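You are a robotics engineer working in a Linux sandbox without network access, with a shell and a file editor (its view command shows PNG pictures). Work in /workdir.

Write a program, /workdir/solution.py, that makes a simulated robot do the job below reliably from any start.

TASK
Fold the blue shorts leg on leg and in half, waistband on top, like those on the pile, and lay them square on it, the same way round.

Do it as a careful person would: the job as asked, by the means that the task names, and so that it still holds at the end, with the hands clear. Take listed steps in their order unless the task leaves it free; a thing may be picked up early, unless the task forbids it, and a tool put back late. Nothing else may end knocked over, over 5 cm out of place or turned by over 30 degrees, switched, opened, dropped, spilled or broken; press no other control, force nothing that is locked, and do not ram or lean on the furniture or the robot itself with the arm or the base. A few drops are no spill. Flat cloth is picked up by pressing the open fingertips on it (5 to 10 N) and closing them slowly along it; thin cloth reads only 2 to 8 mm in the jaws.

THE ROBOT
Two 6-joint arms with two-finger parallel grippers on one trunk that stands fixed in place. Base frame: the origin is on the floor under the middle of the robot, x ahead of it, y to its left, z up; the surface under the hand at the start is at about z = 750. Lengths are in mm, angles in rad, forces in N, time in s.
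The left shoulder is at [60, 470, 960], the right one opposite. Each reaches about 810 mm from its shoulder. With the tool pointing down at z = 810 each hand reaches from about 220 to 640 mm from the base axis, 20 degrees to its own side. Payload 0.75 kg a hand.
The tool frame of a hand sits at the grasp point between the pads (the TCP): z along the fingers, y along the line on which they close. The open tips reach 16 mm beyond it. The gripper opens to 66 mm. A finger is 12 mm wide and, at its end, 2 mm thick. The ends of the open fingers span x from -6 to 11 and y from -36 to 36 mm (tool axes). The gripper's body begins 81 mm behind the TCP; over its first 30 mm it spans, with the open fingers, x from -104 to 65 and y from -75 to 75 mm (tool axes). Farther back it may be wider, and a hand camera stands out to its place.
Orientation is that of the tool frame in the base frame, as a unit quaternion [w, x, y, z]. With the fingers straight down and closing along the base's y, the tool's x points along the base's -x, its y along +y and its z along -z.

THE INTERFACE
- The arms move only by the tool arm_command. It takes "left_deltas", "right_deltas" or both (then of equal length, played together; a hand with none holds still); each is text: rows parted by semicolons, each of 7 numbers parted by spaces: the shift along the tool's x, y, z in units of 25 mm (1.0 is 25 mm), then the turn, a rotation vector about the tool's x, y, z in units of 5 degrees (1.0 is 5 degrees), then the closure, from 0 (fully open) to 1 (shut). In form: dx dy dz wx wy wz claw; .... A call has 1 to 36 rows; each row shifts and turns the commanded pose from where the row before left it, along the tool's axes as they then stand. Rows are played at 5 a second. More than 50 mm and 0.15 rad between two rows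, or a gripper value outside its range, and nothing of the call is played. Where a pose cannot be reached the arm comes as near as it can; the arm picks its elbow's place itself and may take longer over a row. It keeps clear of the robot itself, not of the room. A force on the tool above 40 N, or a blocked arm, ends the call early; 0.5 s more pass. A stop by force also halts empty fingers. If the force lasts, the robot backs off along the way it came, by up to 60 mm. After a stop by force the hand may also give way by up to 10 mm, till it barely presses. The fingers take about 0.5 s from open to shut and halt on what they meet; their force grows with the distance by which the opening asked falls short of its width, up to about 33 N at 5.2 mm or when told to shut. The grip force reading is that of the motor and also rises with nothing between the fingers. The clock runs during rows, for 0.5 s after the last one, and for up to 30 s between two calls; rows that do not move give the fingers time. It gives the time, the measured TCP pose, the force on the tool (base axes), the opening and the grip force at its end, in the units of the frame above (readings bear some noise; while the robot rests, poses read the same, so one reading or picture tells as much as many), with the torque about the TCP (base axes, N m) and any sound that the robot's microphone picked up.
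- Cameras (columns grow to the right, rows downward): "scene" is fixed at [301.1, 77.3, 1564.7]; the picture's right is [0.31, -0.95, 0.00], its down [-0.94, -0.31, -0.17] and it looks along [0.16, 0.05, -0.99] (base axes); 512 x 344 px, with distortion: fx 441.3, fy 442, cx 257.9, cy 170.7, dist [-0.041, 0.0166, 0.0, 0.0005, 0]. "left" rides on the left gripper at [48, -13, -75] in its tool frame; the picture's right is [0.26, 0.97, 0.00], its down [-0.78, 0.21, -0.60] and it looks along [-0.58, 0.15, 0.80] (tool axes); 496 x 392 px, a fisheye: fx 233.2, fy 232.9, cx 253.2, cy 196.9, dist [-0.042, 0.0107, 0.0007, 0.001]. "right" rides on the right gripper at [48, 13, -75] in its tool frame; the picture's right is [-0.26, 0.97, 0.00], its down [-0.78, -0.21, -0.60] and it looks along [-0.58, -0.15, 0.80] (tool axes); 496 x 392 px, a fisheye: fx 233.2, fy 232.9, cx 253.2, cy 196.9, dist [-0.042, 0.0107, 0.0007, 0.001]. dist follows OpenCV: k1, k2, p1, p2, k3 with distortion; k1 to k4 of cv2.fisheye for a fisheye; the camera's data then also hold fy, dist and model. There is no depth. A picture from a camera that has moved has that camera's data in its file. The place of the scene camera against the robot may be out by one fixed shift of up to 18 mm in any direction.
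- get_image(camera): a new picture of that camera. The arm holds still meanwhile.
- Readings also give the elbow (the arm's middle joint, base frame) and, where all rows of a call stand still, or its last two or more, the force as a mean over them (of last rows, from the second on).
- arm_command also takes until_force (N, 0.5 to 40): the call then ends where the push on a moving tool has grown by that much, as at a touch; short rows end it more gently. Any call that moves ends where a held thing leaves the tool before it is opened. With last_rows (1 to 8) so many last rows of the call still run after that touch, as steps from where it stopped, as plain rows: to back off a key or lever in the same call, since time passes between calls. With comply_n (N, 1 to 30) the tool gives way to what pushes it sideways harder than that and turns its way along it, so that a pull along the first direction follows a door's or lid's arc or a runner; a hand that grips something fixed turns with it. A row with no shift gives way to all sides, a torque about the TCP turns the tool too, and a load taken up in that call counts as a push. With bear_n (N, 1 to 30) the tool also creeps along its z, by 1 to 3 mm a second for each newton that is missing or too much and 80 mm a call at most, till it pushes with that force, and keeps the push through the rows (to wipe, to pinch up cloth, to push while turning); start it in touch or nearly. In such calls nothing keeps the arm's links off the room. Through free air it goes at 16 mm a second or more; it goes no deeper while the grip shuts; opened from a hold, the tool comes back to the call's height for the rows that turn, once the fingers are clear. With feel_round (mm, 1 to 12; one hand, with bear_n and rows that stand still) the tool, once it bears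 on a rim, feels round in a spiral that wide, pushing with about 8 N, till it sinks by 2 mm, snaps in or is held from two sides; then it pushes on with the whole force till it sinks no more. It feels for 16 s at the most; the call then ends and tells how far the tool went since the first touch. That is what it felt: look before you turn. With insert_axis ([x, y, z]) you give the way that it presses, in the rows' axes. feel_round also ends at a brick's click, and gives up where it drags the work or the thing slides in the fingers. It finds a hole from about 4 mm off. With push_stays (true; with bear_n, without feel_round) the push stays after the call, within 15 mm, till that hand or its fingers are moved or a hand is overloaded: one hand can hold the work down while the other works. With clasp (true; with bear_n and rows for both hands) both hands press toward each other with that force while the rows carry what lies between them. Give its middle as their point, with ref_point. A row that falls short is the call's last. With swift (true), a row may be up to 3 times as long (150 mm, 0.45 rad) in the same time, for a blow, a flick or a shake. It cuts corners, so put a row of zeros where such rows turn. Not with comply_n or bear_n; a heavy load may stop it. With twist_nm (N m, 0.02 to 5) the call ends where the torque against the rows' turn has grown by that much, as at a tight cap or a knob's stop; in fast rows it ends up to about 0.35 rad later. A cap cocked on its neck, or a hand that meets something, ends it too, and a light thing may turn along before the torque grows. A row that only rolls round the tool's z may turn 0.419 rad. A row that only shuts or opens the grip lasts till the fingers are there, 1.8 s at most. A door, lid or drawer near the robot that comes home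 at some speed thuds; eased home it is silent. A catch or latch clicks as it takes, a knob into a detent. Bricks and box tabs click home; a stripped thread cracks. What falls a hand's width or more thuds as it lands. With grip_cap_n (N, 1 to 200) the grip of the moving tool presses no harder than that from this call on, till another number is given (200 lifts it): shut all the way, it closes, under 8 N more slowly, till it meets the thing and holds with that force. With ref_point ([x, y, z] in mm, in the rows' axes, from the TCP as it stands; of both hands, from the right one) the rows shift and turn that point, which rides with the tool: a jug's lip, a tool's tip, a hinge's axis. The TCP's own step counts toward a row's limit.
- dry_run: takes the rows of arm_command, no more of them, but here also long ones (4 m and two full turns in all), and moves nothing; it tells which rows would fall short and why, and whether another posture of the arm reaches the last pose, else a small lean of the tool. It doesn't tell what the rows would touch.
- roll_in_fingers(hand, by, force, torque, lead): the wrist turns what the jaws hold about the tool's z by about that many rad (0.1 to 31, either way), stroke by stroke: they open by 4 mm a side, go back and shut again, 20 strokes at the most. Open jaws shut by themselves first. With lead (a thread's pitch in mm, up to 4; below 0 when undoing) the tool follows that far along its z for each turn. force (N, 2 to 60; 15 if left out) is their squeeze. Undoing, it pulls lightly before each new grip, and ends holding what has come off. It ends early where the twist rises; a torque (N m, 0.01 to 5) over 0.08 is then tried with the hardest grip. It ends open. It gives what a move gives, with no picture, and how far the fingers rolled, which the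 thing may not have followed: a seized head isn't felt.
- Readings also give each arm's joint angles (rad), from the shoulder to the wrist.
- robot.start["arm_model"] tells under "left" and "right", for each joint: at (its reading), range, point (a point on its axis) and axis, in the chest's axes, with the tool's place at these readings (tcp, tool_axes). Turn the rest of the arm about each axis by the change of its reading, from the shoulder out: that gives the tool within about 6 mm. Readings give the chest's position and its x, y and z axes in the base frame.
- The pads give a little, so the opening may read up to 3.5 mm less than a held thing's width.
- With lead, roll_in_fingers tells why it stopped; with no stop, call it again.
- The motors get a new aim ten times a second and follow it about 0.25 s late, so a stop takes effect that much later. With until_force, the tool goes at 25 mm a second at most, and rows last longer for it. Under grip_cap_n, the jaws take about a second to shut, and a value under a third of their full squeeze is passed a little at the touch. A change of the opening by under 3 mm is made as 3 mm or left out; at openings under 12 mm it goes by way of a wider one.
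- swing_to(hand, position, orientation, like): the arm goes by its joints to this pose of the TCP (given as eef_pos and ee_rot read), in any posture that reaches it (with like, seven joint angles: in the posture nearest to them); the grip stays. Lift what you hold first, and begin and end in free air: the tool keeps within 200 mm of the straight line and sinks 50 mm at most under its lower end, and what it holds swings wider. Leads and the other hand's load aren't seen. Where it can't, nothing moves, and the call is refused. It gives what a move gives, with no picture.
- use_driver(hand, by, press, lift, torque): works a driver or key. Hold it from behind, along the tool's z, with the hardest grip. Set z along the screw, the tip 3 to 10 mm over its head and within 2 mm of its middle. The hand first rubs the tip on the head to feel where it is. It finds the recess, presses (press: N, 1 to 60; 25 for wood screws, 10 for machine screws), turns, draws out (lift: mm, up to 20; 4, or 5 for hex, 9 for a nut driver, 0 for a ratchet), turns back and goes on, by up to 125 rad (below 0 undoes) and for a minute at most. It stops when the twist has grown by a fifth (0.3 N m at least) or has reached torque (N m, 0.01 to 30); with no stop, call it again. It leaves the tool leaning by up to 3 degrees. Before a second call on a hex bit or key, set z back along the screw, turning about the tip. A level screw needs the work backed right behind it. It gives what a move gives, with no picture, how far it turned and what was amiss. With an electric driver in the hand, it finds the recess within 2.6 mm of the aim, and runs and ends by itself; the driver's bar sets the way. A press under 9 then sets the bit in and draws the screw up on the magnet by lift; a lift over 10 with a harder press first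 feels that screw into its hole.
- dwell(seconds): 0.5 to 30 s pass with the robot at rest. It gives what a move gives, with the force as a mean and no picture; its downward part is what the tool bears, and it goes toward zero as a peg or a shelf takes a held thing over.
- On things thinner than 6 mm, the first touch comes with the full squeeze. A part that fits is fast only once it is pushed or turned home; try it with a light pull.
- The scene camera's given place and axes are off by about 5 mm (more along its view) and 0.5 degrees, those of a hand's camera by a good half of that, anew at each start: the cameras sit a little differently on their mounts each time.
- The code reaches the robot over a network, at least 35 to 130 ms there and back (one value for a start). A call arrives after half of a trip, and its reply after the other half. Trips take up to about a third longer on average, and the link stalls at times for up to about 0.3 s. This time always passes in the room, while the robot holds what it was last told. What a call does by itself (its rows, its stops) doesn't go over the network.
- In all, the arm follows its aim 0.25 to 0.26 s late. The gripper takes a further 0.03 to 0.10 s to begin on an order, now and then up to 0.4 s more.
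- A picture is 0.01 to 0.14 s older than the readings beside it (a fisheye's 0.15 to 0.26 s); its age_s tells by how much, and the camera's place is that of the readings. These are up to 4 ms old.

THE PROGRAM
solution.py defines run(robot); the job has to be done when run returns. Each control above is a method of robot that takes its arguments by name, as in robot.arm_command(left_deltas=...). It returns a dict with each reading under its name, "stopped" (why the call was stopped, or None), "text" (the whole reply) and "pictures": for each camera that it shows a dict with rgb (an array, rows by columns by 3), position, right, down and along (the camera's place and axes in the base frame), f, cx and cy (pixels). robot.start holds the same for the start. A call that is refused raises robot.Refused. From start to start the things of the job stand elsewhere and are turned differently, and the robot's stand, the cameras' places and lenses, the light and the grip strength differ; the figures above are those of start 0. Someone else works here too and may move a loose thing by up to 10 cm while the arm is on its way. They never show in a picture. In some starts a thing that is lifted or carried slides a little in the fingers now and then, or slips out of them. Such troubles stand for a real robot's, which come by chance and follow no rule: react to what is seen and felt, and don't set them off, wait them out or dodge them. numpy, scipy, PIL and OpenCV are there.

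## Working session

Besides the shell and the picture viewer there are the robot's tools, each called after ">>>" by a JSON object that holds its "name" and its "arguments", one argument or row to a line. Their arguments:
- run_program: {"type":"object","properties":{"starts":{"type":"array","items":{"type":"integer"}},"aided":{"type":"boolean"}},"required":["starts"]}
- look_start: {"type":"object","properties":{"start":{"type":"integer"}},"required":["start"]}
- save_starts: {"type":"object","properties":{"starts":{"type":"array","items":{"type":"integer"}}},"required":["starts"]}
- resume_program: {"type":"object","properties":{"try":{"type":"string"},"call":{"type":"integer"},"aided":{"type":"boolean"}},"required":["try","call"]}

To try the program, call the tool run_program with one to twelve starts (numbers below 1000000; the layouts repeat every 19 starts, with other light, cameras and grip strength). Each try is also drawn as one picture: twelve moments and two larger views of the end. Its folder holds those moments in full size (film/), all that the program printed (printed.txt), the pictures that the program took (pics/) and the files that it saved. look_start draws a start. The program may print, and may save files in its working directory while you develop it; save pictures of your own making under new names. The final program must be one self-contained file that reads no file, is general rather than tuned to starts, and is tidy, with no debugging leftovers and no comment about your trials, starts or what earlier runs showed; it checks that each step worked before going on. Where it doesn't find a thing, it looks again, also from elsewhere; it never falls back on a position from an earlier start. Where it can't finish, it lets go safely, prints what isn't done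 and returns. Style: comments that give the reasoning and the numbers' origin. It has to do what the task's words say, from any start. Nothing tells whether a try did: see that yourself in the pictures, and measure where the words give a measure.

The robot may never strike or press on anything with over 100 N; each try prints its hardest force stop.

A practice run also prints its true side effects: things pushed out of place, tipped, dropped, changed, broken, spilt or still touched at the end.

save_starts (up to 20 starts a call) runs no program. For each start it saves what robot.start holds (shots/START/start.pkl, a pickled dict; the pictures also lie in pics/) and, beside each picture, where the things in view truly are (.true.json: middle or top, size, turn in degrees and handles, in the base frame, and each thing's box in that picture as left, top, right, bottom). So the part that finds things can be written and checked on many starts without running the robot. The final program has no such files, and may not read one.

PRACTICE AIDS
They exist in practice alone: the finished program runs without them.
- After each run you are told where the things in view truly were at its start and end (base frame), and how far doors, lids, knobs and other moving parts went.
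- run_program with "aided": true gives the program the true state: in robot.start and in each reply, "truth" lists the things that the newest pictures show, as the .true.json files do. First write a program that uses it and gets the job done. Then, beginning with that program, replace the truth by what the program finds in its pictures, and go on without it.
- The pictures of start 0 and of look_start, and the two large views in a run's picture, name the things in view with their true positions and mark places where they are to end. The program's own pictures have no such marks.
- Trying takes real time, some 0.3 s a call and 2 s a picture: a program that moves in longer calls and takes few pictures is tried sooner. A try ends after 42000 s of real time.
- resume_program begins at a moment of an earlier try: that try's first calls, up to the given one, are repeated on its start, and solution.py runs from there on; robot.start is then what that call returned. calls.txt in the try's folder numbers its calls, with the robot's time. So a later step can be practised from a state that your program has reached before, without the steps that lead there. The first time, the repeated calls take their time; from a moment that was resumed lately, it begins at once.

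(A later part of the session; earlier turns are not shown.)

View /workdir/work/e1.png

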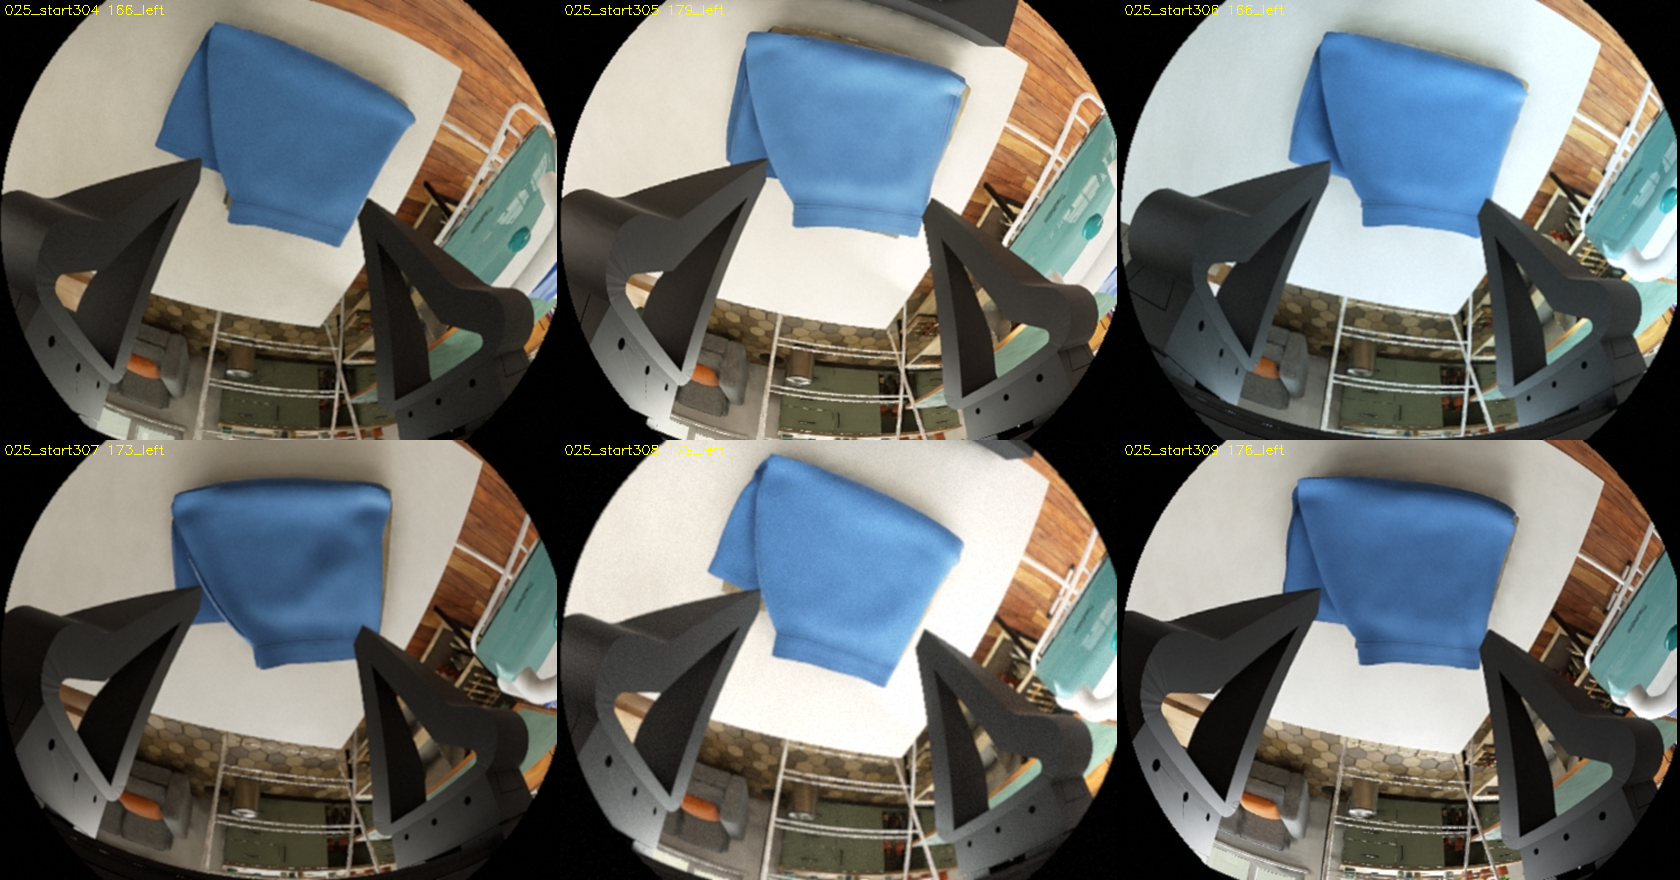

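View /workdir/work/e2.png

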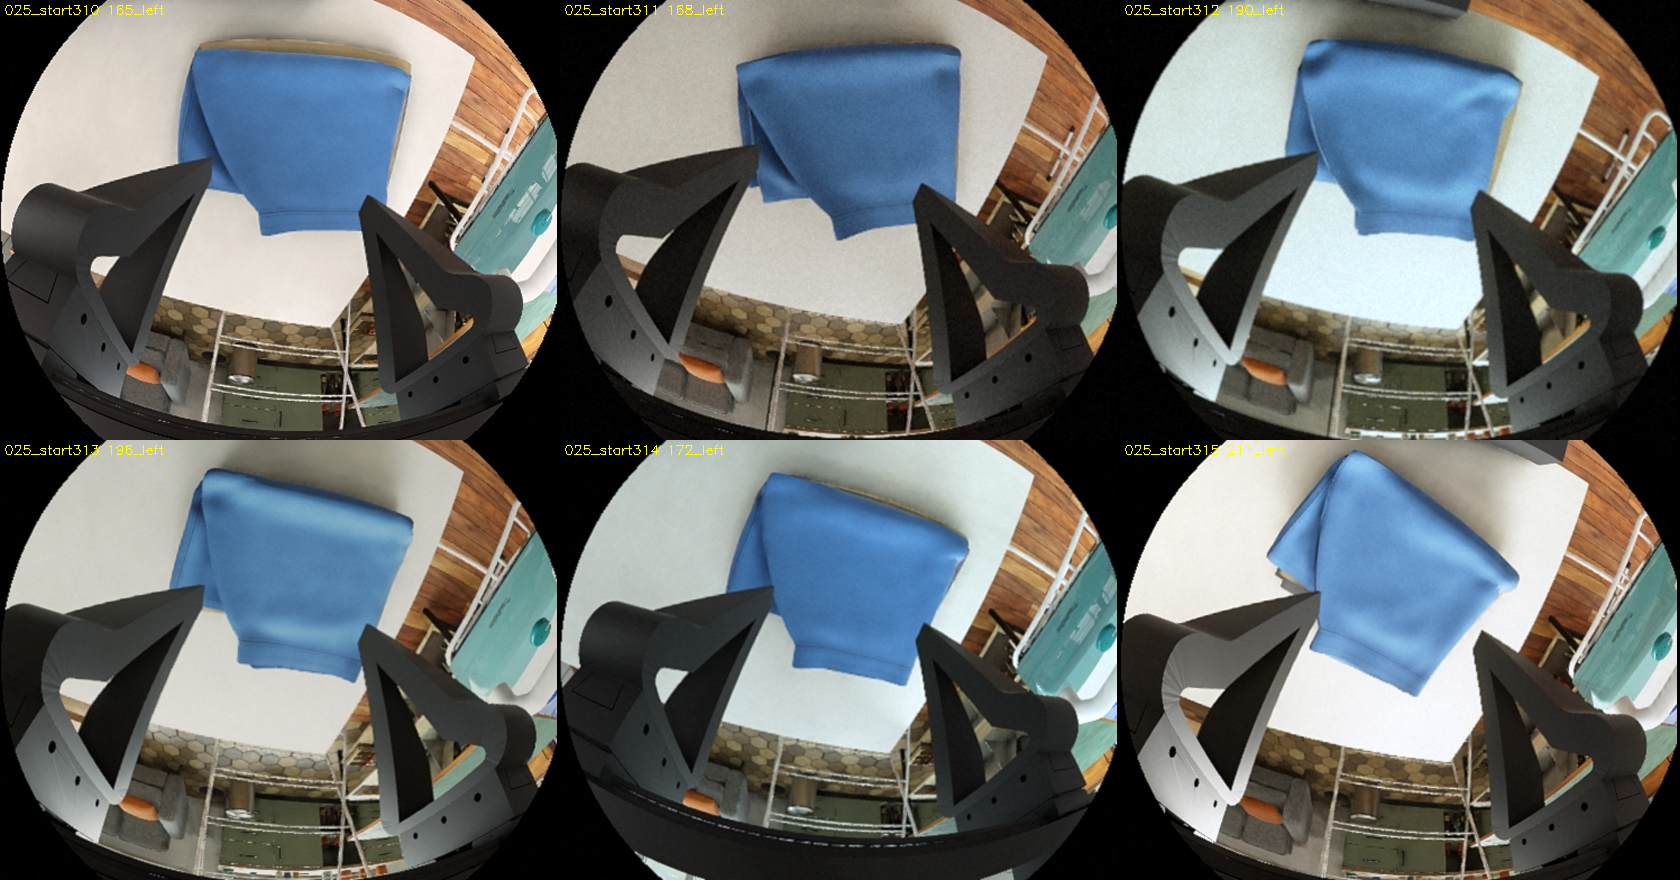

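View /workdir/work/s1.png

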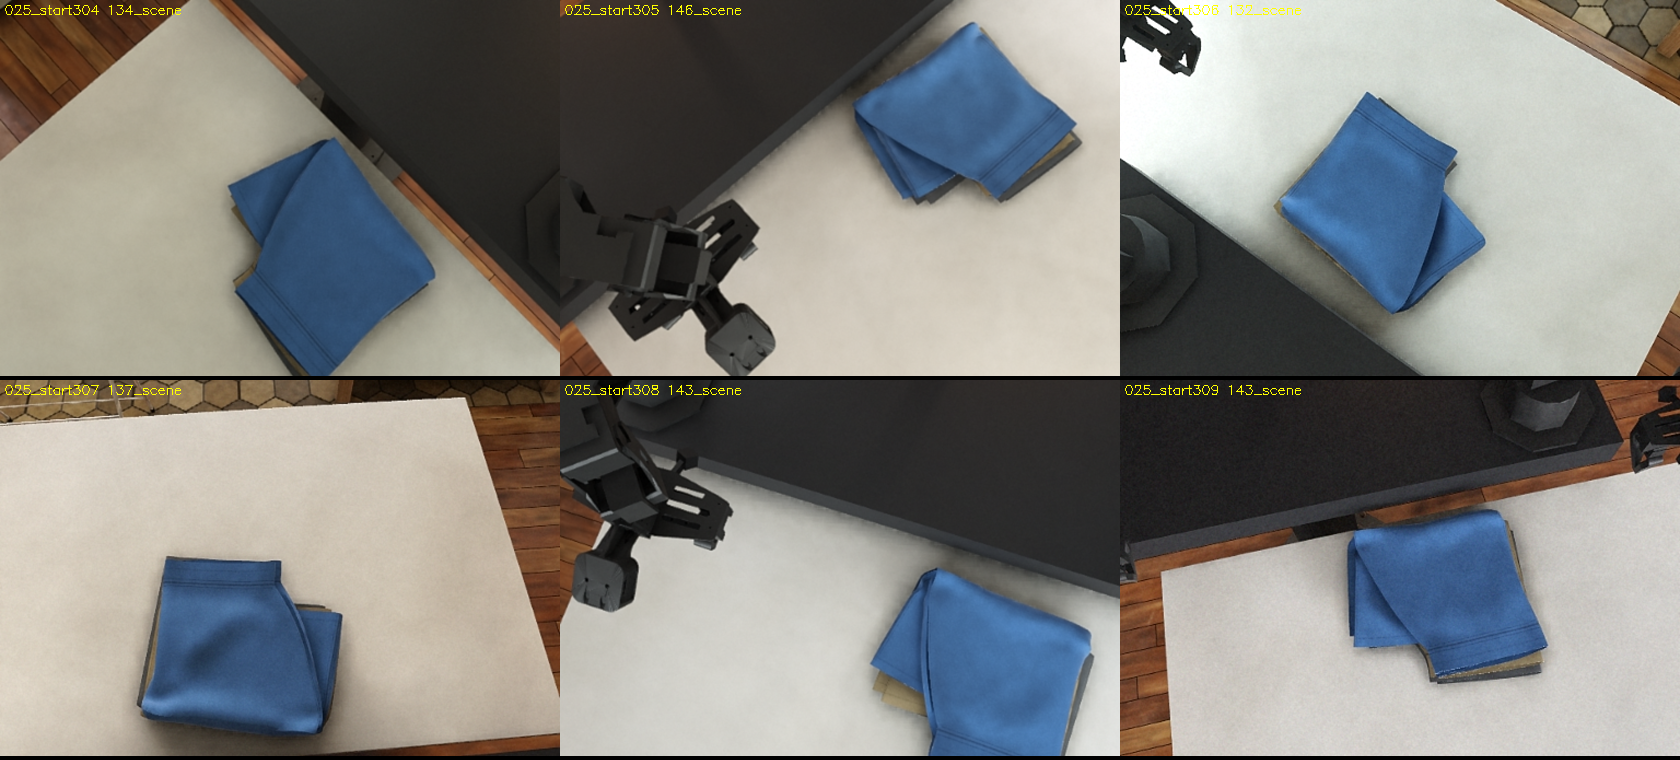

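View /workdir/work/s2.png

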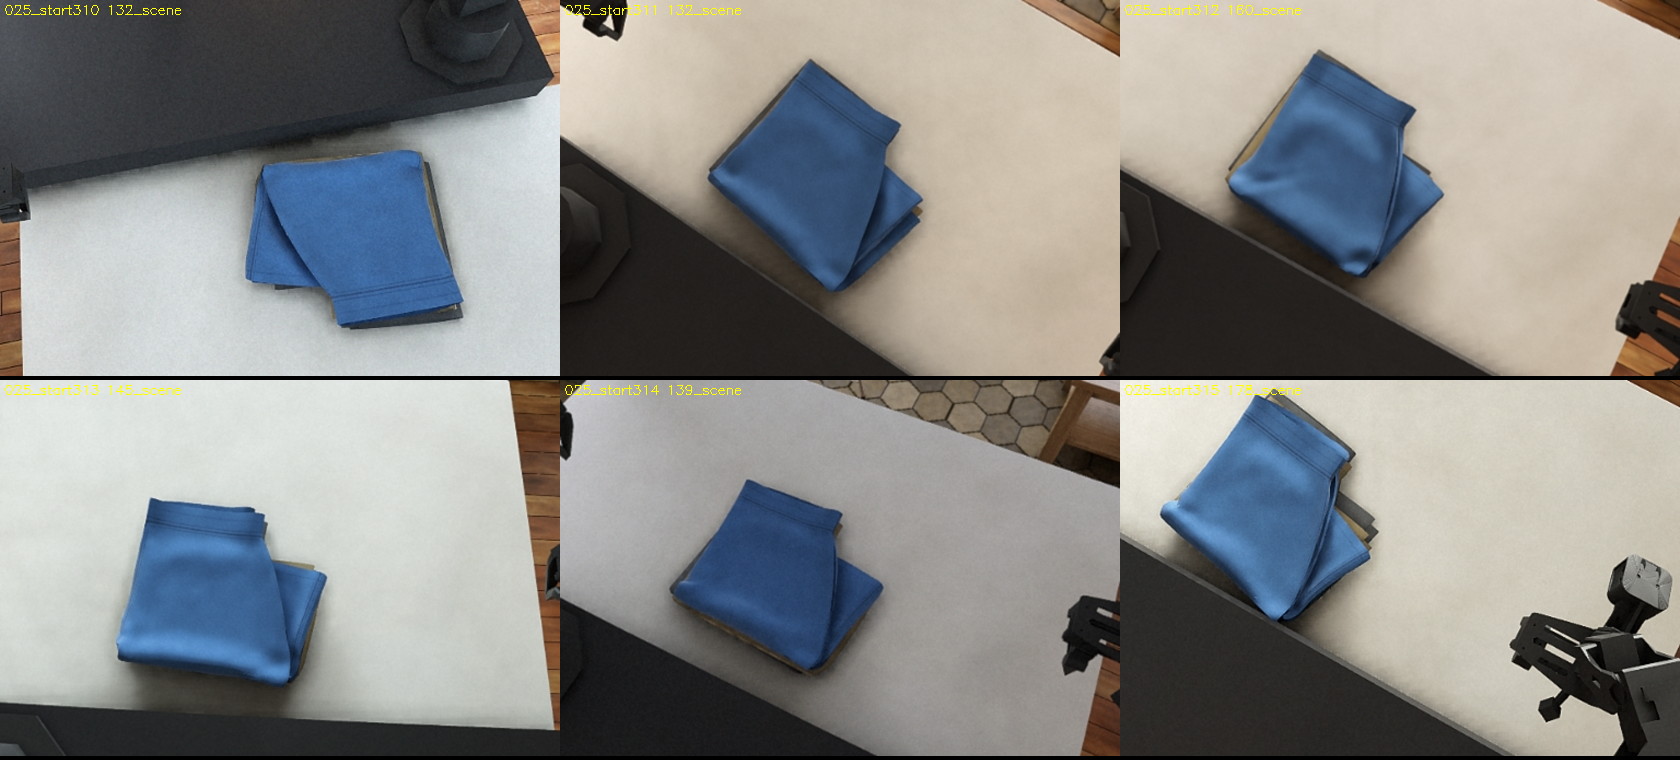

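```bash
cd /workdir; wc solution.py; cat solution.py | sed -n 1,420p
```

```text
 1095  7184 57807 solution.py
"""Folds the blue shorts leg on leg and in half, and lays them square on the pile.

The outline of the flat shorts serves to calibrate the arms and cameras. Both hands then lift the
centre line, so that the halves hang face to face, and lay them over; the second fold is made the
same way, straight onto the pile. That takes both hands, and the right one does not reach the pile,
so the left hand slides the pile to the middle beforehand and back to its place afterwards.

Lengths are in mm and headings in degrees, in the base frame unless a Frame is named.
"""
import cv2
import numpy as np
from scipy.ndimage import distance_transform_edt, map_coordinates
from scipy.optimize import least_squares
from scipy.spatial.transform import Rotation

TABLE = 750.0        # height of the table top
CLOTH = 754.0        # height at which the outline of flat cloth shows
TIP = 16.0           # the fingertips reach this far beyond the TCP
WRIST = 216.0        # fingertips to wrist centre
ARM_SPAN = 585.0     # shoulder to wrist centre: 606 when stretched, less a margin
WRIST_AHEAD = 212.0  # the wrist of an arm that reaches across keeps its forearm off the trunk from x = 205 on
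UP = np.array([0.0, 0.0, 1.0])
HANDS = ('left', 'right')
FELL_SHORT = 'fell short'


class Trouble(Exception):
    """A step did not work."""


# ---------------------------------------------------------------- geometry

def turn(vector):
    """Rotation matrix of a rotation vector in rad."""
    return cv2.Rodrigues(np.asarray(vector, float))[0]


def turn_between(a, b):
    """Rotation vector, in the axes of a, that takes orientation a to b."""
    return Rotation.from_matrix(a.T @ b).as_rotvec()


def heading(degrees):
    a = np.radians(degrees)
    return np.array([np.cos(a), np.sin(a), 0.0])


def bearing(vector):
    return float(np.degrees(np.arctan2(vector[1], vector[0])))


def at_height(point, z):
    return np.array([point[0], point[1], z], float)


def orient(yaw=0.0, lean=0.0, toward=0.0):
    """Fingers down, closing across the heading `yaw`, their tips then leant toward `toward`."""
    return turn(np.radians(lean) * heading(toward - 90)) @ turn(np.radians(yaw) * UP) @ np.diag([-1.0, 1.0, -1.0])


class Frame:
    """A place on the table: u runs along the heading `yaw`, v to the left of it."""

    def __init__(self, x, y, yaw):
        self.origin, self.yaw = np.array([x, y, 0.0]), float(yaw)
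        self.u, self.v = heading(yaw), heading(yaw + 90)

    def point(self, u, v, z=CLOTH):
        return self.origin + u * self.u + v * self.v + z * UP

    def local(self, points):
        return (np.asarray(points)[..., :2] - self.origin[:2]) @ np.array([self.u[:2], self.v[:2]]).T

    def place(self, other):
        """The frame that is `other` in this one's coordinates."""
        return Frame(*self.point(*other.origin[:2])[:2], self.yaw + other.yaw)

    def seen_from(self, other):
        """This frame in the other's coordinates."""
        return Frame(*other.local(self.origin), self.yaw - other.yaw)

    def near(self, other, distance, degrees):
        return np.linalg.norm(self.origin - other.origin) < distance and abs(self.yaw - other.yaw) < degrees

    def values(self):
        return np.array([self.origin[0], self.origin[1], self.yaw])


# -------------------------------------------------------------------- arms

class Arm:
    """Kinematics of one arm, and the difference between its readings and where it truly is.

    That difference is modelled as six joint offsets (degrees) and one shift (mm), which are
    measured at every start. Poses are pairs (point between the fingertips, orientation).
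    """
    JOINTS = [0, 1, 3, 4, 5, 6]   # the third of the seven listed joints is fixed

    def __init__(self, name, start):
        model = start['arm_model'][name]
        chest, axes = np.array(start['chest position']), np.array(start['chest axes'])
        self.name = name
        self.points = chest + np.array(model['point'])[self.JOINTS] @ axes
        self.axes = np.array(model['axis'])[self.JOINTS] @ axes
        self.tool = (np.array(model['tool_axes']) @ axes).T
        self.tip = chest + np.array(model['tcp']) @ axes + TIP * self.tool[:, 2]
        self.zero = np.array(model['at'])[self.JOINTS]
        self.limits = np.array(model['range'])[self.JOINTS].T
        self.shoulder = self.points[1]
        self.offsets = np.zeros(9)
        self.read(start)
        self.command = self.reading
        self.claw = float(np.clip(1 - self.gap / 66, 0, 1))

    def read(self, reply):
        w, x, y, z = reply[self.name + '_ee_rot']
        rotation = Rotation.from_quat([x, y, z, w]).as_matrix()
        self.reading = (np.array(reply[self.name + '_eef_pos']) + TIP * rotation[:, 2], rotation)
        self.joints = np.array(reply[self.name + '_joint angles'])[self.JOINTS]
        self.gap = reply[self.name + '_finger_gap']
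        self.squeeze = reply[self.name + '_finger_force']
        self.force = np.array(reply[self.name + '_ft_force'])
        self.torque = np.array(reply[self.name + '_ft_torque'])

    def chain(self, joints):
        """Fingertip pose and its Jacobian (per rad) at these joint angles."""
        points, axes = np.vstack([self.points, self.tip]), np.vstack([self.axes, self.tool.T])
        for i, angle in enumerate(joints - self.zero):
            rotation = turn(axes[i] / np.linalg.norm(axes[i]) * angle)
            points[i + 1:] = points[i] + (points[i + 1:] - points[i]) @ rotation.T
            axes[i + 1:] = axes[i + 1:] @ rotation.T
        return points[6], axes[6:].T, np.vstack([np.cross(axes[:6], points[6] - points[:6]).T, axes[:6].T])

    def solve(self, pose, joints):
        """Joint angles for a pose, by damped Newton steps from `joints`."""
        weight = np.array([1, 1, 1, 300, 300, 300])
        for _ in range(40):
            tip, rotation, jacobian = self.chain(joints)
            miss = np.r_[pose[0] - tip, rotation @ turn_between(rotation, pose[1])] * weight
            jacobian = jacobian * weight[:, None]
            step = np.linalg.solve(jacobian.T @ jacobian + 400 * np.eye(6), jacobian.T @ miss)
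            joints = np.clip(joints + step / max(1, np.abs(step).max() / 0.3), *self.limits)
            if np.abs(step).max() < 0.003:
                break
        return joints

    def sensitivity(self, joints):
        """How the nine offsets shift (mm) and turn (degrees) the fingertips."""
        jacobian = self.chain(joints)[2]
        jacobian[:3] *= np.pi / 180
        return np.c_[jacobian, np.eye(6)[:, :3]]

    def pose(self):
        """Where the hand truly is."""
        error = self.sensitivity(self.joints) @ self.offsets
        return self.reading[0] + error[:3], turn(np.radians(error[3:])) @ self.reading[1]

    def commanded_height(self):
        """The true height that the command stands for; it lies below what the hand presses on."""
        return self.pose()[0][2] + self.command[0][2] - self.reading[0][2]

    def as_read(self, pose, joints):
        """The reading, and the joint angles, at which the hand truly has this pose."""
        reading = pose
        for _ in range(2):
            joints = self.solve(reading, joints)
            error = self.sensitivity(joints) @ self.offsets
            reading = (pose[0] - error[:3], turn(-np.radians(error[3:])) @ pose[1])
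        return reading, joints

    def reaches(self, tip, rotation, span=ARM_SPAN):
        return np.linalg.norm(tip - WRIST * rotation[:, 2] - self.shoulder - self.offsets[6:]) < span

    def holds(self):
        """Shut on nothing, the jaws read 0; on cloth, 2 to 8 mm."""
        return 1.0 < self.gap < 12

    def outstretched(self, tip, yaw, span=ARM_SPAN - 10):
        """Pose at `tip` that leans away from the shoulder no more than reach demands."""
        tip = np.asarray(tip, float)
        for lean in range(77):
            rotation = orient(yaw, lean, bearing(tip - self.shoulder))
            if self.reaches(tip, rotation, span):
                break
        return tip, rotation

    def level(self, tip, yaw, most=60):
        """Pose at `tip` with both fingertips at one height, turned from `yaw` by as few degrees as will do, or None."""
        for aside in sorted(range(-most, most + 1, 5), key=abs):
            toward = yaw + aside if heading(yaw + aside) @ (tip - self.shoulder) > 0 else yaw + aside + 180
            leans = [orient(yaw + aside, lean, toward) for lean in range(0, 32, 2)]
            rotation = next((rotation for rotation in leans if self.reaches(tip, rotation)), None)
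            if rotation is not None:
                told = self.as_read((tip, rotation), self.joints)[0]
                if (told[0] - WRIST * told[1][:, 2])[0] > WRIST_AHEAD:
                    return tip, rotation
        return None


class Hands:
    """Moves the two arms through true poses."""

    def __init__(self, robot):
        self.robot = robot
        self.arms = {name: Arm(name, robot.start) for name in HANDS}
        self.time = robot.start['t']

    def __getitem__(self, name):
        return self.arms[name]

    def play(self, paths, **options):
        """Plays rows (tip, orientation, closure) given as readings; tells why it stopped, if so."""
        for first in range(0, len(next(iter(paths.values()))), 36):
            texts = {}
            for name, path in paths.items():
                arm, rows = self[name], []
                for tip, rotation, arm.claw in path[first:first + 36]:
                    old_tip, old = arm.command
                    shift = old.T @ (tip - old_tip - TIP * (rotation - old)[:, 2]) / 25
                    rows.append(' '.join('%.4f' % v for v in (*shift, *np.degrees(turn_between(old, rotation)) / 5, arm.claw)))
                    arm.command = (tip, rotation)
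                texts[name + '_deltas'] = '; '.join(rows)
            reply = self.robot.arm_command(**texts, **options)
            self.time = reply['t']
            for arm in self.arms.values():
                arm.read(reply)
            # A call also ends early where a row is out of reach; friction alone leaves under 40 mm.
            behind = 'bear_n' not in options and any(np.linalg.norm(self[name].command[0] - self[name].reading[0]) > 55 for name in paths)
            if reply['stopped'] or behind:
                self.resync(*paths)
                return reply['stopped'] or FELL_SHORT
        return None

    def follow(self, ways, step=44.0, hold=0, **options):
        """Straight moves through waypoints given as readings; the hands pass theirs together."""
        last = {name: (*self[name].command, self[name].claw) for name in ways}
        paths = {name: [] for name in ways}
        for goals in zip(*ways.values()):
            spins = [turn_between(last[name][1], goal[1]) for name, goal in zip(ways, goals)]
            # Rows may be 50 mm and 0.15 rad long, swift ones three times that.
            most = 0.42 if options.get('swift') else 0.14
            rows = max(max(np.linalg.norm(goal[0] - last[name][0]) / step, np.linalg.norm(spin) / most)
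                       for name, goal, spin in zip(ways, goals, spins))
            rows = max(1, int(np.ceil(rows)))
            for name, goal, spin in zip(ways, goals, spins):
                tip, rotation, claw = last[name]
                last[name] = (goal[0], goal[1], goal[2] if len(goal) > 2 else claw)
                paths[name] += [(tip + (goal[0] - tip) * s, rotation @ turn(spin * s), claw + (last[name][2] - claw) * s)
                                for s in np.arange(1, rows + 1) / rows]
        return self.play({name: path + path[-1:] * hold for name, path in paths.items()}, **options)

    def move(self, ways, lead=False, **options):
        """Like follow, through true poses (tip, orientation[, closure]).

        With `lead`, the command stays as far ahead as the hand now trails it: exact while a move goes on one way.
        """
        readings = {}
        for name, way in ways.items():
            arm = self[name]
            joints, ahead, readings[name] = arm.joints, lead * (arm.command[0] - arm.reading[0]), []
            for goal in way:
                (tip, rotation), joints = arm.as_read(goal[:2], joints)
                readings[name].append((tip + ahead, rotation, *goal[2:]))
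        return self.follow(readings, **options)

    def shift(self, shifts, claw=None, **options):
        """Moves hands by these vectors from where they are told to be."""
        return self.follow({name: [(self[name].command[0] + by, self[name].command[1], self[name].claw if claw is None else claw)]
                            for name, by in shifts.items()}, **options)

    def settle(self, poses, tolerance=2.0, tries=3):
        """Friction leaves the hand up to 10 mm off its command: aim past by what is missing."""
        for _ in range(tries):
            ways = {}
            for name, (tip, rotation) in poses.items():
                arm = self[name]
                now = arm.pose()
                miss, spin = tip - now[0], turn_between(now[1], rotation)
                if np.linalg.norm(miss * [1, 1, 0.5]) > tolerance or np.linalg.norm(spin) > 0.02:
                    ways[name] = [(arm.command[0] + miss * min(1, 25 / np.linalg.norm(miss)), arm.command[1] @ turn(spin))]
            if not ways:
                return
            self.follow(ways)

    def resync(self, *names):
        """After contact the command is not known exactly; in free air it is near the reading."""
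        for name in names:
            self[name].command = self[name].reading

    def bear(self, name, closures, force, **options):
        """Presses straight down with that force, for one still row per closure."""
        arm = self[name]
        before = arm.reading[0]
        self.play({name: [(*arm.command, closure) for closure in closures]},
                  bear_n=force, insert_axis=[float(v) for v in arm.command[1].T @ -UP], **options)
        # The soft arm presses with its command about 1.2 mm per newton below the hand.
        arm.command = (at_height(arm.command[0], arm.reading[0][2] - 1.2 * force), arm.command[1])
        return before[2] - arm.reading[0][2]


# ------------------------------------------------------------------ vision

BLUE, BEIGE = 'blue', 'beige'


def sample(image, pixels):
    return map_coordinates(np.asarray(image, np.float32), [pixels[..., 1], pixels[..., 0]], order=1, mode='constant')


class View:
    """A picture, with its camera placed as the present calibration has it."""

    def __init__(self, picture, mount):
        self.picture, self.mount = picture, mount
        self.rgb = np.asarray(picture['rgb'], np.float32)
        self.given = (np.array(picture['position'], float), np.array([picture[k] for k in ('right', 'down', 'along')], float))
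        self.focal, self.centre = np.array([picture['f'], picture['fy']]), np.array([picture['cx'], picture['cy']])
        if isinstance(mount, Arm):
            self.pivot, self.sensitivity = mount.reading[0], mount.sensitivity(mount.joints)
        else:
            self.pivot, self.sensitivity = self.given[0], np.eye(6)
        red, blue = self.rgb[..., 0], self.rgb[..., 2]
        # Against the white table, blue cloth has a tint of about 0.4, the beige pile -0.13, the floor -0.4.
        tint = (blue - red) / (blue + red + 20)
        table = (np.abs(tint) < 0.08) & (self.rgb.min(2) > 100)
        cast = float(np.median(blue[table] / red[table])) if table.any() else 1.0
        # The excess of blue is zero on the table, lit or shaded, and linear across a blurred edge.
        self.excess = cv2.GaussianBlur(blue - cast * red, (0, 0), 0.7)
        self.tint = self.excess / (cv2.GaussianBlur(blue + red, (0, 0), 0.7) + 20)
        light = self.rgb.max(2) > 90
        self.blue = (self.tint > 0.22) & (blue > 40)
        self.beige = (self.tint < -0.065) & (self.tint > -0.26) & light
        self.table = (np.abs(self.tint) < 0.05) & light
        # The black robot is neither blue nor surely something else.
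        self.other = (self.tint < 0.15) & light
        self.borders = {BLUE: self.border(self.excess, self.blue, self.other),
                        BEIGE: self.border(-self.excess, self.beige, self.table)}

    def camera(self, offsets=None):
        error = self.sensitivity @ (self.mount.offsets if offsets is None else offsets)
        rotation = turn(np.radians(error[3:]))
        return self.pivot + error[:3] + rotation @ (self.given[0] - self.pivot), self.given[1] @ rotation.T

    def distort(self, rays):
        k, (x, y, z) = self.picture['dist'], np.moveaxis(rays, -1, 0)
        if self.picture['model'] == 'fisheye':
            r = np.maximum(np.hypot(x, y), 1e-9)
            angle = np.arctan2(r, z)
            t = angle * angle
            scale = angle * (1 + t * (k[0] + t * (k[1] + t * (k[2] + t * k[3])))) / r
            return np.stack([x * scale, y * scale], -1)
        x, y = x / np.maximum(z, 1e-6), y / np.maximum(z, 1e-6)
        t = np.minimum(x * x + y * y, 1.5)
        scale = 1 + t * (k[0] + t * (k[1] + t * k[4]))
        return np.stack([x * scale + 2 * k[2] * x * y + k[3] * (t + 2 * x * x),
                         y * scale + 2 * k[3] * x * y + k[2] * (t + 2 * y * y)], -1)

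    def rays(self, pixels):
        """Directions, in the camera's axes, in which these pixels look."""
        wanted = (pixels - self.centre) / self.focal
        guess = wanted
        for _ in range(8):
            r = np.maximum(np.linalg.norm(guess, axis=-1, keepdims=True), 1e-9)
            angle = r if self.picture['model'] == 'fisheye' else np.arctan(r)
            rays = np.concatenate([guess / r * np.sin(angle), np.cos(angle)], -1)
            guess = guess + wanted - self.distort(rays)
        return rays

    def pixels(self, points):
        position, axes = self.camera()
        return self.distort((points - position) @ axes.T) * self.focal + self.centre

    def ground(self, rays, z, offsets=None):
        """Where rays meet the level plane at z."""
        position, axes = self.camera(offsets)
        rays = rays @ axes
        return position + rays * ((z - position[2]) / np.minimum(rays[..., 2:], -0.05))

    def border(self, strength, inside, outside):
        """Rays to where `inside` meets `outside`, and to their neighbours one pixel outward."""
        if inside.sum() < 200:
            return np.zeros((2, 0, 3))
        level = 0.45 * np.median(strength[inside])
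        contours = cv2.findContours((strength > level).astype(np.uint8), cv2.RETR_LIST, cv2.CHAIN_APPROX_NONE)[0]
        pixels = np.vstack([c[::3, 0] for c in contours if len(c) > 40] + [np.zeros((0, 2), int)])
        slope = np.stack([sample(g, pixels) for g in np.gradient(strength)[::-1]], -1)
        steep = np.linalg.norm(slope, axis=1, keepdims=True) + 1e-6
        out = -slope / steep
        pixels = pixels + out * np.clip((sample(strength, pixels)[:, None] - level) / steep, 0, 1.5)
        own = (steep[:, 0] > level / 5) & (sample(inside, pixels - 4 * out) > 0.5) & (sample(outside, pixels + 5 * out) > 0.5)
        return self.rays(np.array([pixels[own], pixels[own] + out[own]]))

    def edge(self, colour, z, offsets=None):
        """The edge of cloth of that colour on the plane at z, with each point's uncertainty in mm."""
        points, beside = self.ground(self.borders[colour], z, offsets)
        return points, np.hypot(1.5, np.linalg.norm(points - beside, axis=1))

    def shows(self, mask, points):
        """Which of these points lie in the mask and are not seen too flatly."""
        rays = self.camera()[0] - points
        return (sample(mask, self.pixels(points)) > 0.5) & (rays[..., 2] > 0.35 * np.linalg.norm(rays, axis=-1))

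    def shows_moved(self, earlier):
        """Whether, since an earlier picture of this fixed camera, blue cloth has both bared and covered some table."""
        def bared(before, after):
            # Only brightly lit table counts: the grippers have grey parts.
            light = after.rgb.min(2)
            lit = after.table & (light > 0.8 * np.median(light[after.table]))
            return cv2.erode((before.blue & lit).astype(np.uint8), np.ones((4, 4))).sum()

        return min(bared(earlier, self), bared(self, earlier)) > 100


class SceneMount:
    """The fixed camera's error: a shift (mm) and a turn (degrees)."""
    offsets = np.zeros(6)


class Outline:
    """A polygon in (u, v) with its signed distance map."""
```

```bash
cd /workdir; sed -n 420,760p solution.py
```

```text
    """A polygon in (u, v) with its signed distance map."""

    def __init__(self, corners):
        self.corners = np.array(corners, float)
        self.low = self.corners.min(0) - 150
        mask = np.zeros(np.ceil(self.corners.max(0) + 150 - self.low).astype(int), np.uint8)
        cv2.fillPoly(mask, [np.round((self.corners - self.low)[:, ::-1] * 8).astype(np.int32)], 1, shift=3)
        self.map = np.where(mask, 1 - distance_transform_edt(mask), distance_transform_edt(1 - mask))

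    def distance(self, uv):
        return map_coordinates(self.map, np.moveaxis(uv - self.low, -1, 0), order=1, mode='nearest')


# One half of the flat shorts, measured in pictures: u from the hems to the waist, v from the
# centre seam. The points run from the crotch round the hem and the hip to the waist.
HALF = [(193, 0), (191, 6), (186, 11), (178, 15), (160, 19), (100, 25), (0, 35), (0, 319), (20, 319), (100, 312),
        (160, 306), (177, 303), (193, 291), (200, 289), (240, 285), (280, 277), (320, 264), (360, 248), (400, 228),
        (430, 213), (445, 203), (486, 201), (483, 120), (483, 0)]
FLAT = Outline(HALF + [(u, -v) for u, v in HALF[-2:0:-1]])
# Folded leg on leg they are 10 mm narrower, since the fold is round, and the legs stay turned in by 6 degrees.
HALVED = Outline([(483, -2), (400, -8), (300, -11), (230, -13), (190, -22), (100, -27), (28, -31), (1, -290), (20, -297),
                  (100, -299), (175, -298), (195, -287), (240, -284), (280, -279), (320, -268), (360, -252), (400, -230),
                  (440, -200), (491, -194), (483, -140)])
# A pair on the pile, from its middle: u from the fold to the waistband, v toward the straight side.
PILE = Outline([(-136, 157), (136, 157), (133, -33), (100, -37), (64, -57), (63, -149), (0, -148), (-100, -138),
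                (-128, -127), (-138, -110)])


def search(views, colours, outline, z, around, spread):
    """Coarse pose of an outline: the one, within `spread`, that agrees best with the area of these colours."""
    grid = np.stack(np.meshgrid(np.arange(100, 950, 12.0), np.arange(-650, 950, 12.0), [z]), -1).reshape(-1, 3)
    votes = np.zeros(len(grid))
    for view in views:
        cloth = np.any([getattr(view, colour) for colour in colours], axis=0)
        votes += view.shows(cloth, grid) * 1.0 - view.shows(view.other & ~cloth, grid)
    grid, votes = grid[votes != 0], np.sign(votes[votes != 0])
    best, spread = around.values(), np.array(spread, float)
    for _ in range(4):
        tries = best + np.stack(np.meshgrid(*[np.linspace(-1, 1, 7)] * 3), -1).reshape(-1, 3) * spread
        best = max(tries, key=lambda pose: votes @ (outline.distance(Frame(*pose).local(grid)) < 0))
        spread = spread / 2.5
    return Frame(*best)


def calibrate(views, shorts):
    """Fits the flat shorts' pose and the errors of the arms and the scene camera to the outline seen.

    Returns the pose and each view's median misfit, in units of its uncertainty.
    """
    mounts = list(dict.fromkeys(view.mount for view in views))
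    # Spread of the errors: degrees per joint and mm for an arm; mm and degrees for the scene camera.
    spreads = [[1, 1.5, 1.5, 2.5, 1.5, 3.5, 7, 7, 7] if isinstance(m, Arm) else [10, 10, 10, 0.5, 0.5, 0.5] for m in mounts]
    cuts = np.cumsum([3] + [len(s) for s in spreads])[:-1]

    def misfits(x):
        pose, *parts = np.split(x, cuts)
        frame, found = Frame(*pose), []
        for view in views:
            points, blur = view.edge(BLUE, CLOTH, parts[mounts.index(view.mount)])
            found.append(FLAT.distance(frame.local(points)) / blur)
        return found

    def residuals(x, scale):
        parts = np.split(x, cuts)[1:]
        # Neighbouring edge points err alike, so about ten of them count as one measurement.
        misfit = np.concatenate(misfits(x))
        misfit = np.sign(misfit) * scale * np.sqrt(np.log1p((misfit / scale) ** 2) / 10)
        # The fingertips themselves are only some millimetres off, however the joints share the error.
        tips = [view.sensitivity[:3] @ parts[mounts.index(view.mount)] / 15 for view in views if isinstance(view.mount, Arm)]
        return np.concatenate([misfit, x[3:] / np.concatenate(spreads), *tips])

    x = np.concatenate([shorts.values()] + [m.offsets for m in mounts])
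    for scale in (8.0, 3.0, 1.0):
        x = least_squares(residuals, x, args=(scale,), max_nfev=15).x
    for mount, part in zip(mounts, np.split(x, cuts)[1:]):
        mount.offsets = part
    return Frame(*x[:3]), [np.median(np.abs(m)) if len(m) else 0.0 for m in misfits(x)]


def fit(views, colours, outline, z, frame, keep=lambda u, v: True):
    """Refines an outline's pose on those edge points whose (u, v) pass `keep`.

    Returns the pose and the (u, v) of the points that agree with it.
    """
    points, blur = (np.concatenate(part) for part in zip(*(view.edge(colour, z) for view in views for colour in colours)))
    for scale in (8.0, 3.0, 1.0):
        uv = frame.local(points)
        used = keep(*uv.T) & (np.abs(outline.distance(uv)) < 60)
        if used.sum() < 15:
            return frame, uv[:0]
        frame = Frame(*least_squares(lambda pose: outline.distance(Frame(*pose).local(points[used])) / blur[used],
                                     frame.values(), loss='cauchy', f_scale=scale).x)
    uv = frame.local(points[used])
    return frame, uv[np.abs(outline.distance(uv)) < 2 * blur[used]]


def locate(views, colours, outline, z, around, spread):
    return fit(views, colours, outline, z, search(views, colours, outline, z, around, spread))


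# ------------------------------------------------------------ pushing the pile

PILE_TOP = 782.0                        # two pairs of 16 mm
PILE_SEEN = 776.0                       # height at which its outline shows
PACKET_SEEN = 790.0                     # the same for the folded shorts on top of it
PILE_SIZE = np.array([278.0, 317.0])    # length and width of a folded pair
PILE_MIDDLE = np.array([-12.0, 12.0])   # centroid of its outline
PILE_GYRATION = 125.0                   # radius of gyration of that outline
# The pile stands beyond the right hand's reach. Here both hands reach all of it.
PARKED = Frame(365, 190, -7)


class PileSide:
    """A straight stretch of the pile's edge, with the pile to its right, and how the open fingertips push it.

    `slants` bound the push's angle off square, as the pads' friction does. To steer by such an angle the
    hand has to creep along the edge: `creep` gives that per mm pushed, at no slant and per unit of slope.
    The fingers lean by `lean` degrees and meet the edge when told to be `contact` mm outside it.
    Where slant steers too little, the way goes in two `stages`, which steer by turning the pile to and fro.
    """

    def __init__(self, start, end, slants, creep, lean, contact, stages):
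        self.start, self.end = np.array(start, float), np.array(end, float)
        self.slants, self.creep, self.lean, self.contact, self.stages = slants, creep, lean, contact, stages
        self.inward = bearing(self.end - self.start) - 90

    def spot(self, share):
        return self.start + share * (self.end - self.start)

    def pushed(self, pile, share, slant, length):
        """Where a slow push takes the pile: along an arc that bends by the force's moment about its middle."""
        way = self.inward + slant
        lever = np.append(self.spot(share) - PILE_MIDDLE, 0)
        angle = np.degrees(np.cross(lever, heading(way))[2] * length / PILE_GYRATION ** 2)
        middle = pile.point(*PILE_MIDDLE) + length * np.sinc(angle / 360) * heading(pile.yaw + way + angle / 2)
        return Frame(*(middle - Frame(0, 0, pile.yaw + angle).point(*PILE_MIDDLE))[:2], pile.yaw + angle)

    def plan(self, pile, goal, stages=1):
        """The first of so many pushes (share of the side, slant, length) that together end nearest the goal."""
        def miss(pushes):
            end = pile
            for push in pushes.reshape(-1, 3):
                end = self.pushed(end, *push)
            # A degree counts as 2 mm. Slight weights keep the stages alike.
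            return np.r_[(end.values() - goal.values()) * [1, 1, 2], (pushes[:3] - pushes[-3:]) * [10, 0.5, 0.3]]

        bounds = [0.1, self.slants[0], 0] * stages, [0.9, self.slants[1], 600] * stages
        return least_squares(miss, [0.5, 0, 100] * stages, bounds=bounds, x_scale=[0.1, 5, 30] * stages).x[:3]

    def pose(self, arm, pile, push, outside, done=0.0):
        """The hand's pose when it has pushed by `done` mm; both fingertips stay on the straight stretch."""
        share, slant, _ = push
        creep = done * (self.creep[0] + self.creep[1] * np.tan(np.radians(slant)))
        spot = self.spot(np.clip(share, 0.2, 0.8)) + (creep * heading(self.inward + 90) - outside * heading(self.inward))[:2]
        pile = self.pushed(pile, share, slant, done)
        tip, yaw = pile.point(*spot, TABLE), pile.yaw + self.inward
        leans = [orient(yaw, lean, yaw) for lean in range(self.lean, -60, -3)]
        return tip, next((rotation for rotation in leans if arm.reaches(tip, rotation, 570)), leans[0])


# On the left the hand leans over the pile, to clear the rail at the table's edge; on the right, away from the cloth.
LEFT_SIDE = PileSide((-100, 157), (100, 157), slants=(-19, 15), creep=(0.0, 0.15), lean=-20, contact=16, stages=1)
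RIGHT_SIDE = PileSide((20, -146), (-100, -139), slants=(-18, 1), creep=(0.05, 0.3), lean=15, contact=-8, stages=2)


# --------------------------------------------------------------------- the job

SIDE = {'left': 1, 'right': -1}
PLEAT = 30.0      # a pinch gathers this much cloth from either side: half the opening
LAG = 15.0        # a sinking hand trails its command by this much
# First fold. The centre line is lifted at these distances from the hems, and 4 mm to the right of it,
# because the upper half gives up twice that to go round the fold.
HEM_GRIP, WAIST_GRIP, GRIP_ASIDE = 50.0, 435.0, -4.0
CROTCH = HALF[0][0]
# The waist grip's (x, y) and the centre line's heading before and after the halves are laid over: from
# as far right as the left hand reaches, by the length of the hanging halves, to where the right hand just
# clears the trunk. At the first, the grips are so high that the halves just brush the table.
HANGING, LAID = np.array([680.0, -10, 40]), np.array([600.0, 242, 15])
WAIST_HIGH, HEM_HIGH = 968.0, 1025.0
# Second fold, in the frame of HALVED: the pairs on the pile keep 270 of the 483 mm on top. The left grip is
# just inside the seam, the right one far enough inside the edge to take both halves. Their line is skewed
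# by 4 degrees, which turns the legs out again by twice that, to the width of those on the pile.
FOLD_GRIPS = {'left': (225, -31), 'right': (208, -261)}
# The seat then hangs slanted to the left. Turning the lay by 2 degrees and beginning it 22 mm
# to the right share the straightening between them, so that no edge ends far from square.
LAY_TURN, LAY_DRIFT = -2.0, -22.0
FOLD_LEANS = {'left': 25, 'right': 33}   # outward, so that the hands stay apart and off the cloth


class Job:
    def __init__(self, robot):
        self.robot, self.hands, self.scene = robot, Hands(robot), SceneMount()
        self.home = None   # where the pile belongs

    # ---- looking

    def view(self, camera, picture):
        return View(picture, self.scene if camera == 'scene' else self.hands[camera])

    def look(self, camera):
        return self.view(camera, self.robot.get_image(camera=camera)['pictures'][camera])

    def look_from(self, yaw, **tips):
        """Pictures from open hands at these places."""
        self.hands.move({name: [(*self.hands[name].outstretched(tip, yaw), 0)] for name, tip in tips.items()}, hold=1)
        return [self.look(name) for name in tips]

    def overview(self):
        return self.look_from(0, left=[350, 200, 1050], right=[350, -200, 1050]) + [self.look('scene')]

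    def survey(self, views):
        """Finds the flat shorts and, by their known outline, the errors of the arms and cameras."""
        for _ in range(3):
            shorts, _ = calibrate(views, search(views, [BLUE], FLAT, CLOTH, Frame(250, 0, 0), (150, 250, 40)))
            for u, z in ((170, 1000), (30, 870)):
                views += self.look_from(shorts.yaw, left=shorts.point(u, 150, z), right=shorts.point(u, -150, z))
            shorts, misfits = calibrate(views, shorts)
            if max(misfits) < 0.8 and sum(view.borders[BLUE].shape[1] for view in views) > 400:
                return shorts
            # The pictures disagree, so the shorts were moved meanwhile, or they were not seen.
            for mount in (self.scene, *self.hands.arms.values()):
                mount.offsets = np.zeros_like(mount.offsets)
            views = self.overview()
        raise Trouble('the blue shorts were not found lying flat')

    @staticmethod
    def find_slit(view, line):
        """How far to the left of the line the legs butt: their edges stand up a little, with a dark slit between."""
        u, v = np.meshgrid(np.arange(45, 85, 4.0), np.arange(-25, 26.0))
        blueness = sample(view.excess, view.pixels(line.point(u[..., None], v[..., None], CLOTH + 10)))
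        return v[np.argmin(blueness.mean(1)), 0]

    def find_waist(self, seat):
        """Pose of the flat shorts as the part near the waistband has it; the rest may be rucked."""
        for z in (900, 980):
            views = self.look_from(seat.yaw, left=seat.point(360, 20, z))
            found, seen = fit(views, [BLUE], FLAT, CLOTH, seat, lambda u, v: u > 330)
            if len(seen) >= 30:
                return found
        raise Trouble('the waistband was not found')

    def find_piece(self, near):
        """Pose of the halved shorts."""
        views = self.look_from(near.yaw, left=near.point(200, 60, 980), right=near.point(200, -280, 980)) + [self.look('scene')]
        for spread in ((80, 80, 20), (160, 250, 45)):
            piece, seen = locate(views, [BLUE], HALVED, CLOTH + 8, near, spread)
            # Where one half misses the other, under half of the edge fits.
            if len(seen) >= max(80, 0.48 * sum(view.borders[BLUE].shape[1] for view in views)):
                return piece
            views = self.overview()
        raise Trouble('the shorts do not lie leg on leg')

    def find_pile(self, near, loaded=False):
        """Pose of the pile's outline, bare or with the shorts on it."""
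        colours, z = ([BEIGE, BLUE], PILE_TOP + 10) if loaded else ([BEIGE], PILE_SEEN)
        for aside in (0, -60, 60, -120):
            views = self.look_from(0, left=near.point(-70, aside, 1030))
            pile, seen = locate(views, colours, PILE, z, near, (120, 200, 40))
            if len(seen) > (25 if loaded else 50):
                if pile.near(near, 120, 90):
                    return pile
                near = pile   # seen from so far aside, the outline is less sure
        raise Trouble('the pile was not found')

    def overhangs(self, pile):
        """By how much the shorts pass the pile's far, near, left and right edge; NaN for one that is out of sight."""
        view = self.look('scene')
        grid = np.stack(np.meshgrid(np.arange(-200, 200, 2.0), np.arange(-220, 220, 2.0)), -1).reshape(-1, 2)
        cloth = grid[view.shows(view.blue, pile.point(grid[:, :1], grid[:, 1:], PACKET_SEEN))]
        if len(cloth) < 5000:   # a quarter of the folded shorts
            return np.full(4, np.nan)
        outward = np.array([(1, 0), (-1, 0), (0, 1), (0, -1)])
        # Blur and the percentile take the tips off the corners, most off the hems' sharp one.
        reach = np.percentile(cloth @ outward.T, 99.9, axis=0) + [1, 0, 0, 4]
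        beyond = cloth[np.argmax(cloth @ outward.T, axis=0)] + 10 * outward
        visible = view.shows(view.other, pile.point(beyond[:, :1], beyond[:, 1:], PACKET_SEEN))
        return np.where(visible, reach - np.repeat(PILE_SIZE, 2) / 2, np.nan)

    def dragged(self, pile):
        """How far the pile's top pair has come toward the robot, as the left camera sees it beside the held fold."""
        view = self.look('left')
        # In the hands' shade, beige is too dark for the usual mask, but its tint is the stronger: about -0.17.
        beige = (view.tint < -0.1) & (view.tint > -0.3) & (view.rgb.max(2) > 30)
        past, v = np.meshgrid(np.arange(45.0), np.arange(115, 145, 3.0))
        # The edge is rounded, so it shows 4 mm inside its place at u = -136.
        covered = view.shows(beige, pile.point(-132 - past[..., None], v[..., None], PILE_SEEN)).mean(0) > 0.5
        return np.cumprod(covered).sum()   # the millimetres up to the first that is not beige

    # ---- touching

    def hover(self, poses, claw, height=12, exact=True):
        self.hands.move({name: [(tip + (height + 30) * UP, rotation, claw), (tip + height * UP, rotation)]
                         for name, (tip, rotation) in poses.items()})
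        if exact:
            self.hands.settle({name: (tip + height * UP, rotation) for name, (tip, rotation) in poses.items()})

    def approach(self, poses, claw, exact=True):
        """Hovers over the shorts; backs off and tells so if they were moved while the arms were on their way."""
        before = self.look('scene')
        self.hover(poses, claw, exact=exact)
        if self.look('scene').shows_moved(before):
            self.rise(list(poses), 120)
            return False
        return True

    def touch(self, name, force, floor=CLOTH):
        """Lowers a hovering hand till it presses with that force."""
        arm = self.hands[name]
        self.hands.bear(name, [arm.claw] * 7, force)
        # Friction can stall the hand in the air for a second, so the higher it stops, the longer it has to stay.
        for doubt in (4, 7, 10, 13, 16):
            if self.hands.bear(name, [arm.claw] * 4, force) < 1.5 and arm.pose()[0][2] < floor + doubt:
                return

    def rise(self, names, height=70):
        self.hands.shift({name: height * UP for name in names})
        self.hands.resync(*names)

    def gather(self, name):
        """Shuts the pressing fingertips slowly along the cloth; tells whether they hold it."""
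        arm, closures = self.hands[name], [*np.linspace(0, 0.7, 7)[1:], 1, 1]
        self.hands.bear(name, closures, 6)
        if arm.gap >= 12:
            # The call ended early, as it does when cloth slides from under a finger.
            self.hands.bear(name, [closure for closure in closures if closure > 1 - arm.gap / 66], 6)
        if arm.holds() and arm.squeeze < 15:
            # The fingers halted on the soft pleat: a second bite gives the full squeeze.
            self.hands.bear(name, [1 - (arm.gap + 5) / 66, 1], 6)
        if not arm.holds():
            self.hands.shift({name: 0 * UP}, claw=0)
            self.rise([name], 60)
        return arm.holds()

    def pinch(self, name, pose):
        if pose is None:
            raise Trouble(f'the {name} hand cannot reach the cloth')
        self.hover({name: pose}, 0)
        self.touch(name, 6, pose[0][2])
        return self.gather(name)

    def check_grips(self):
```

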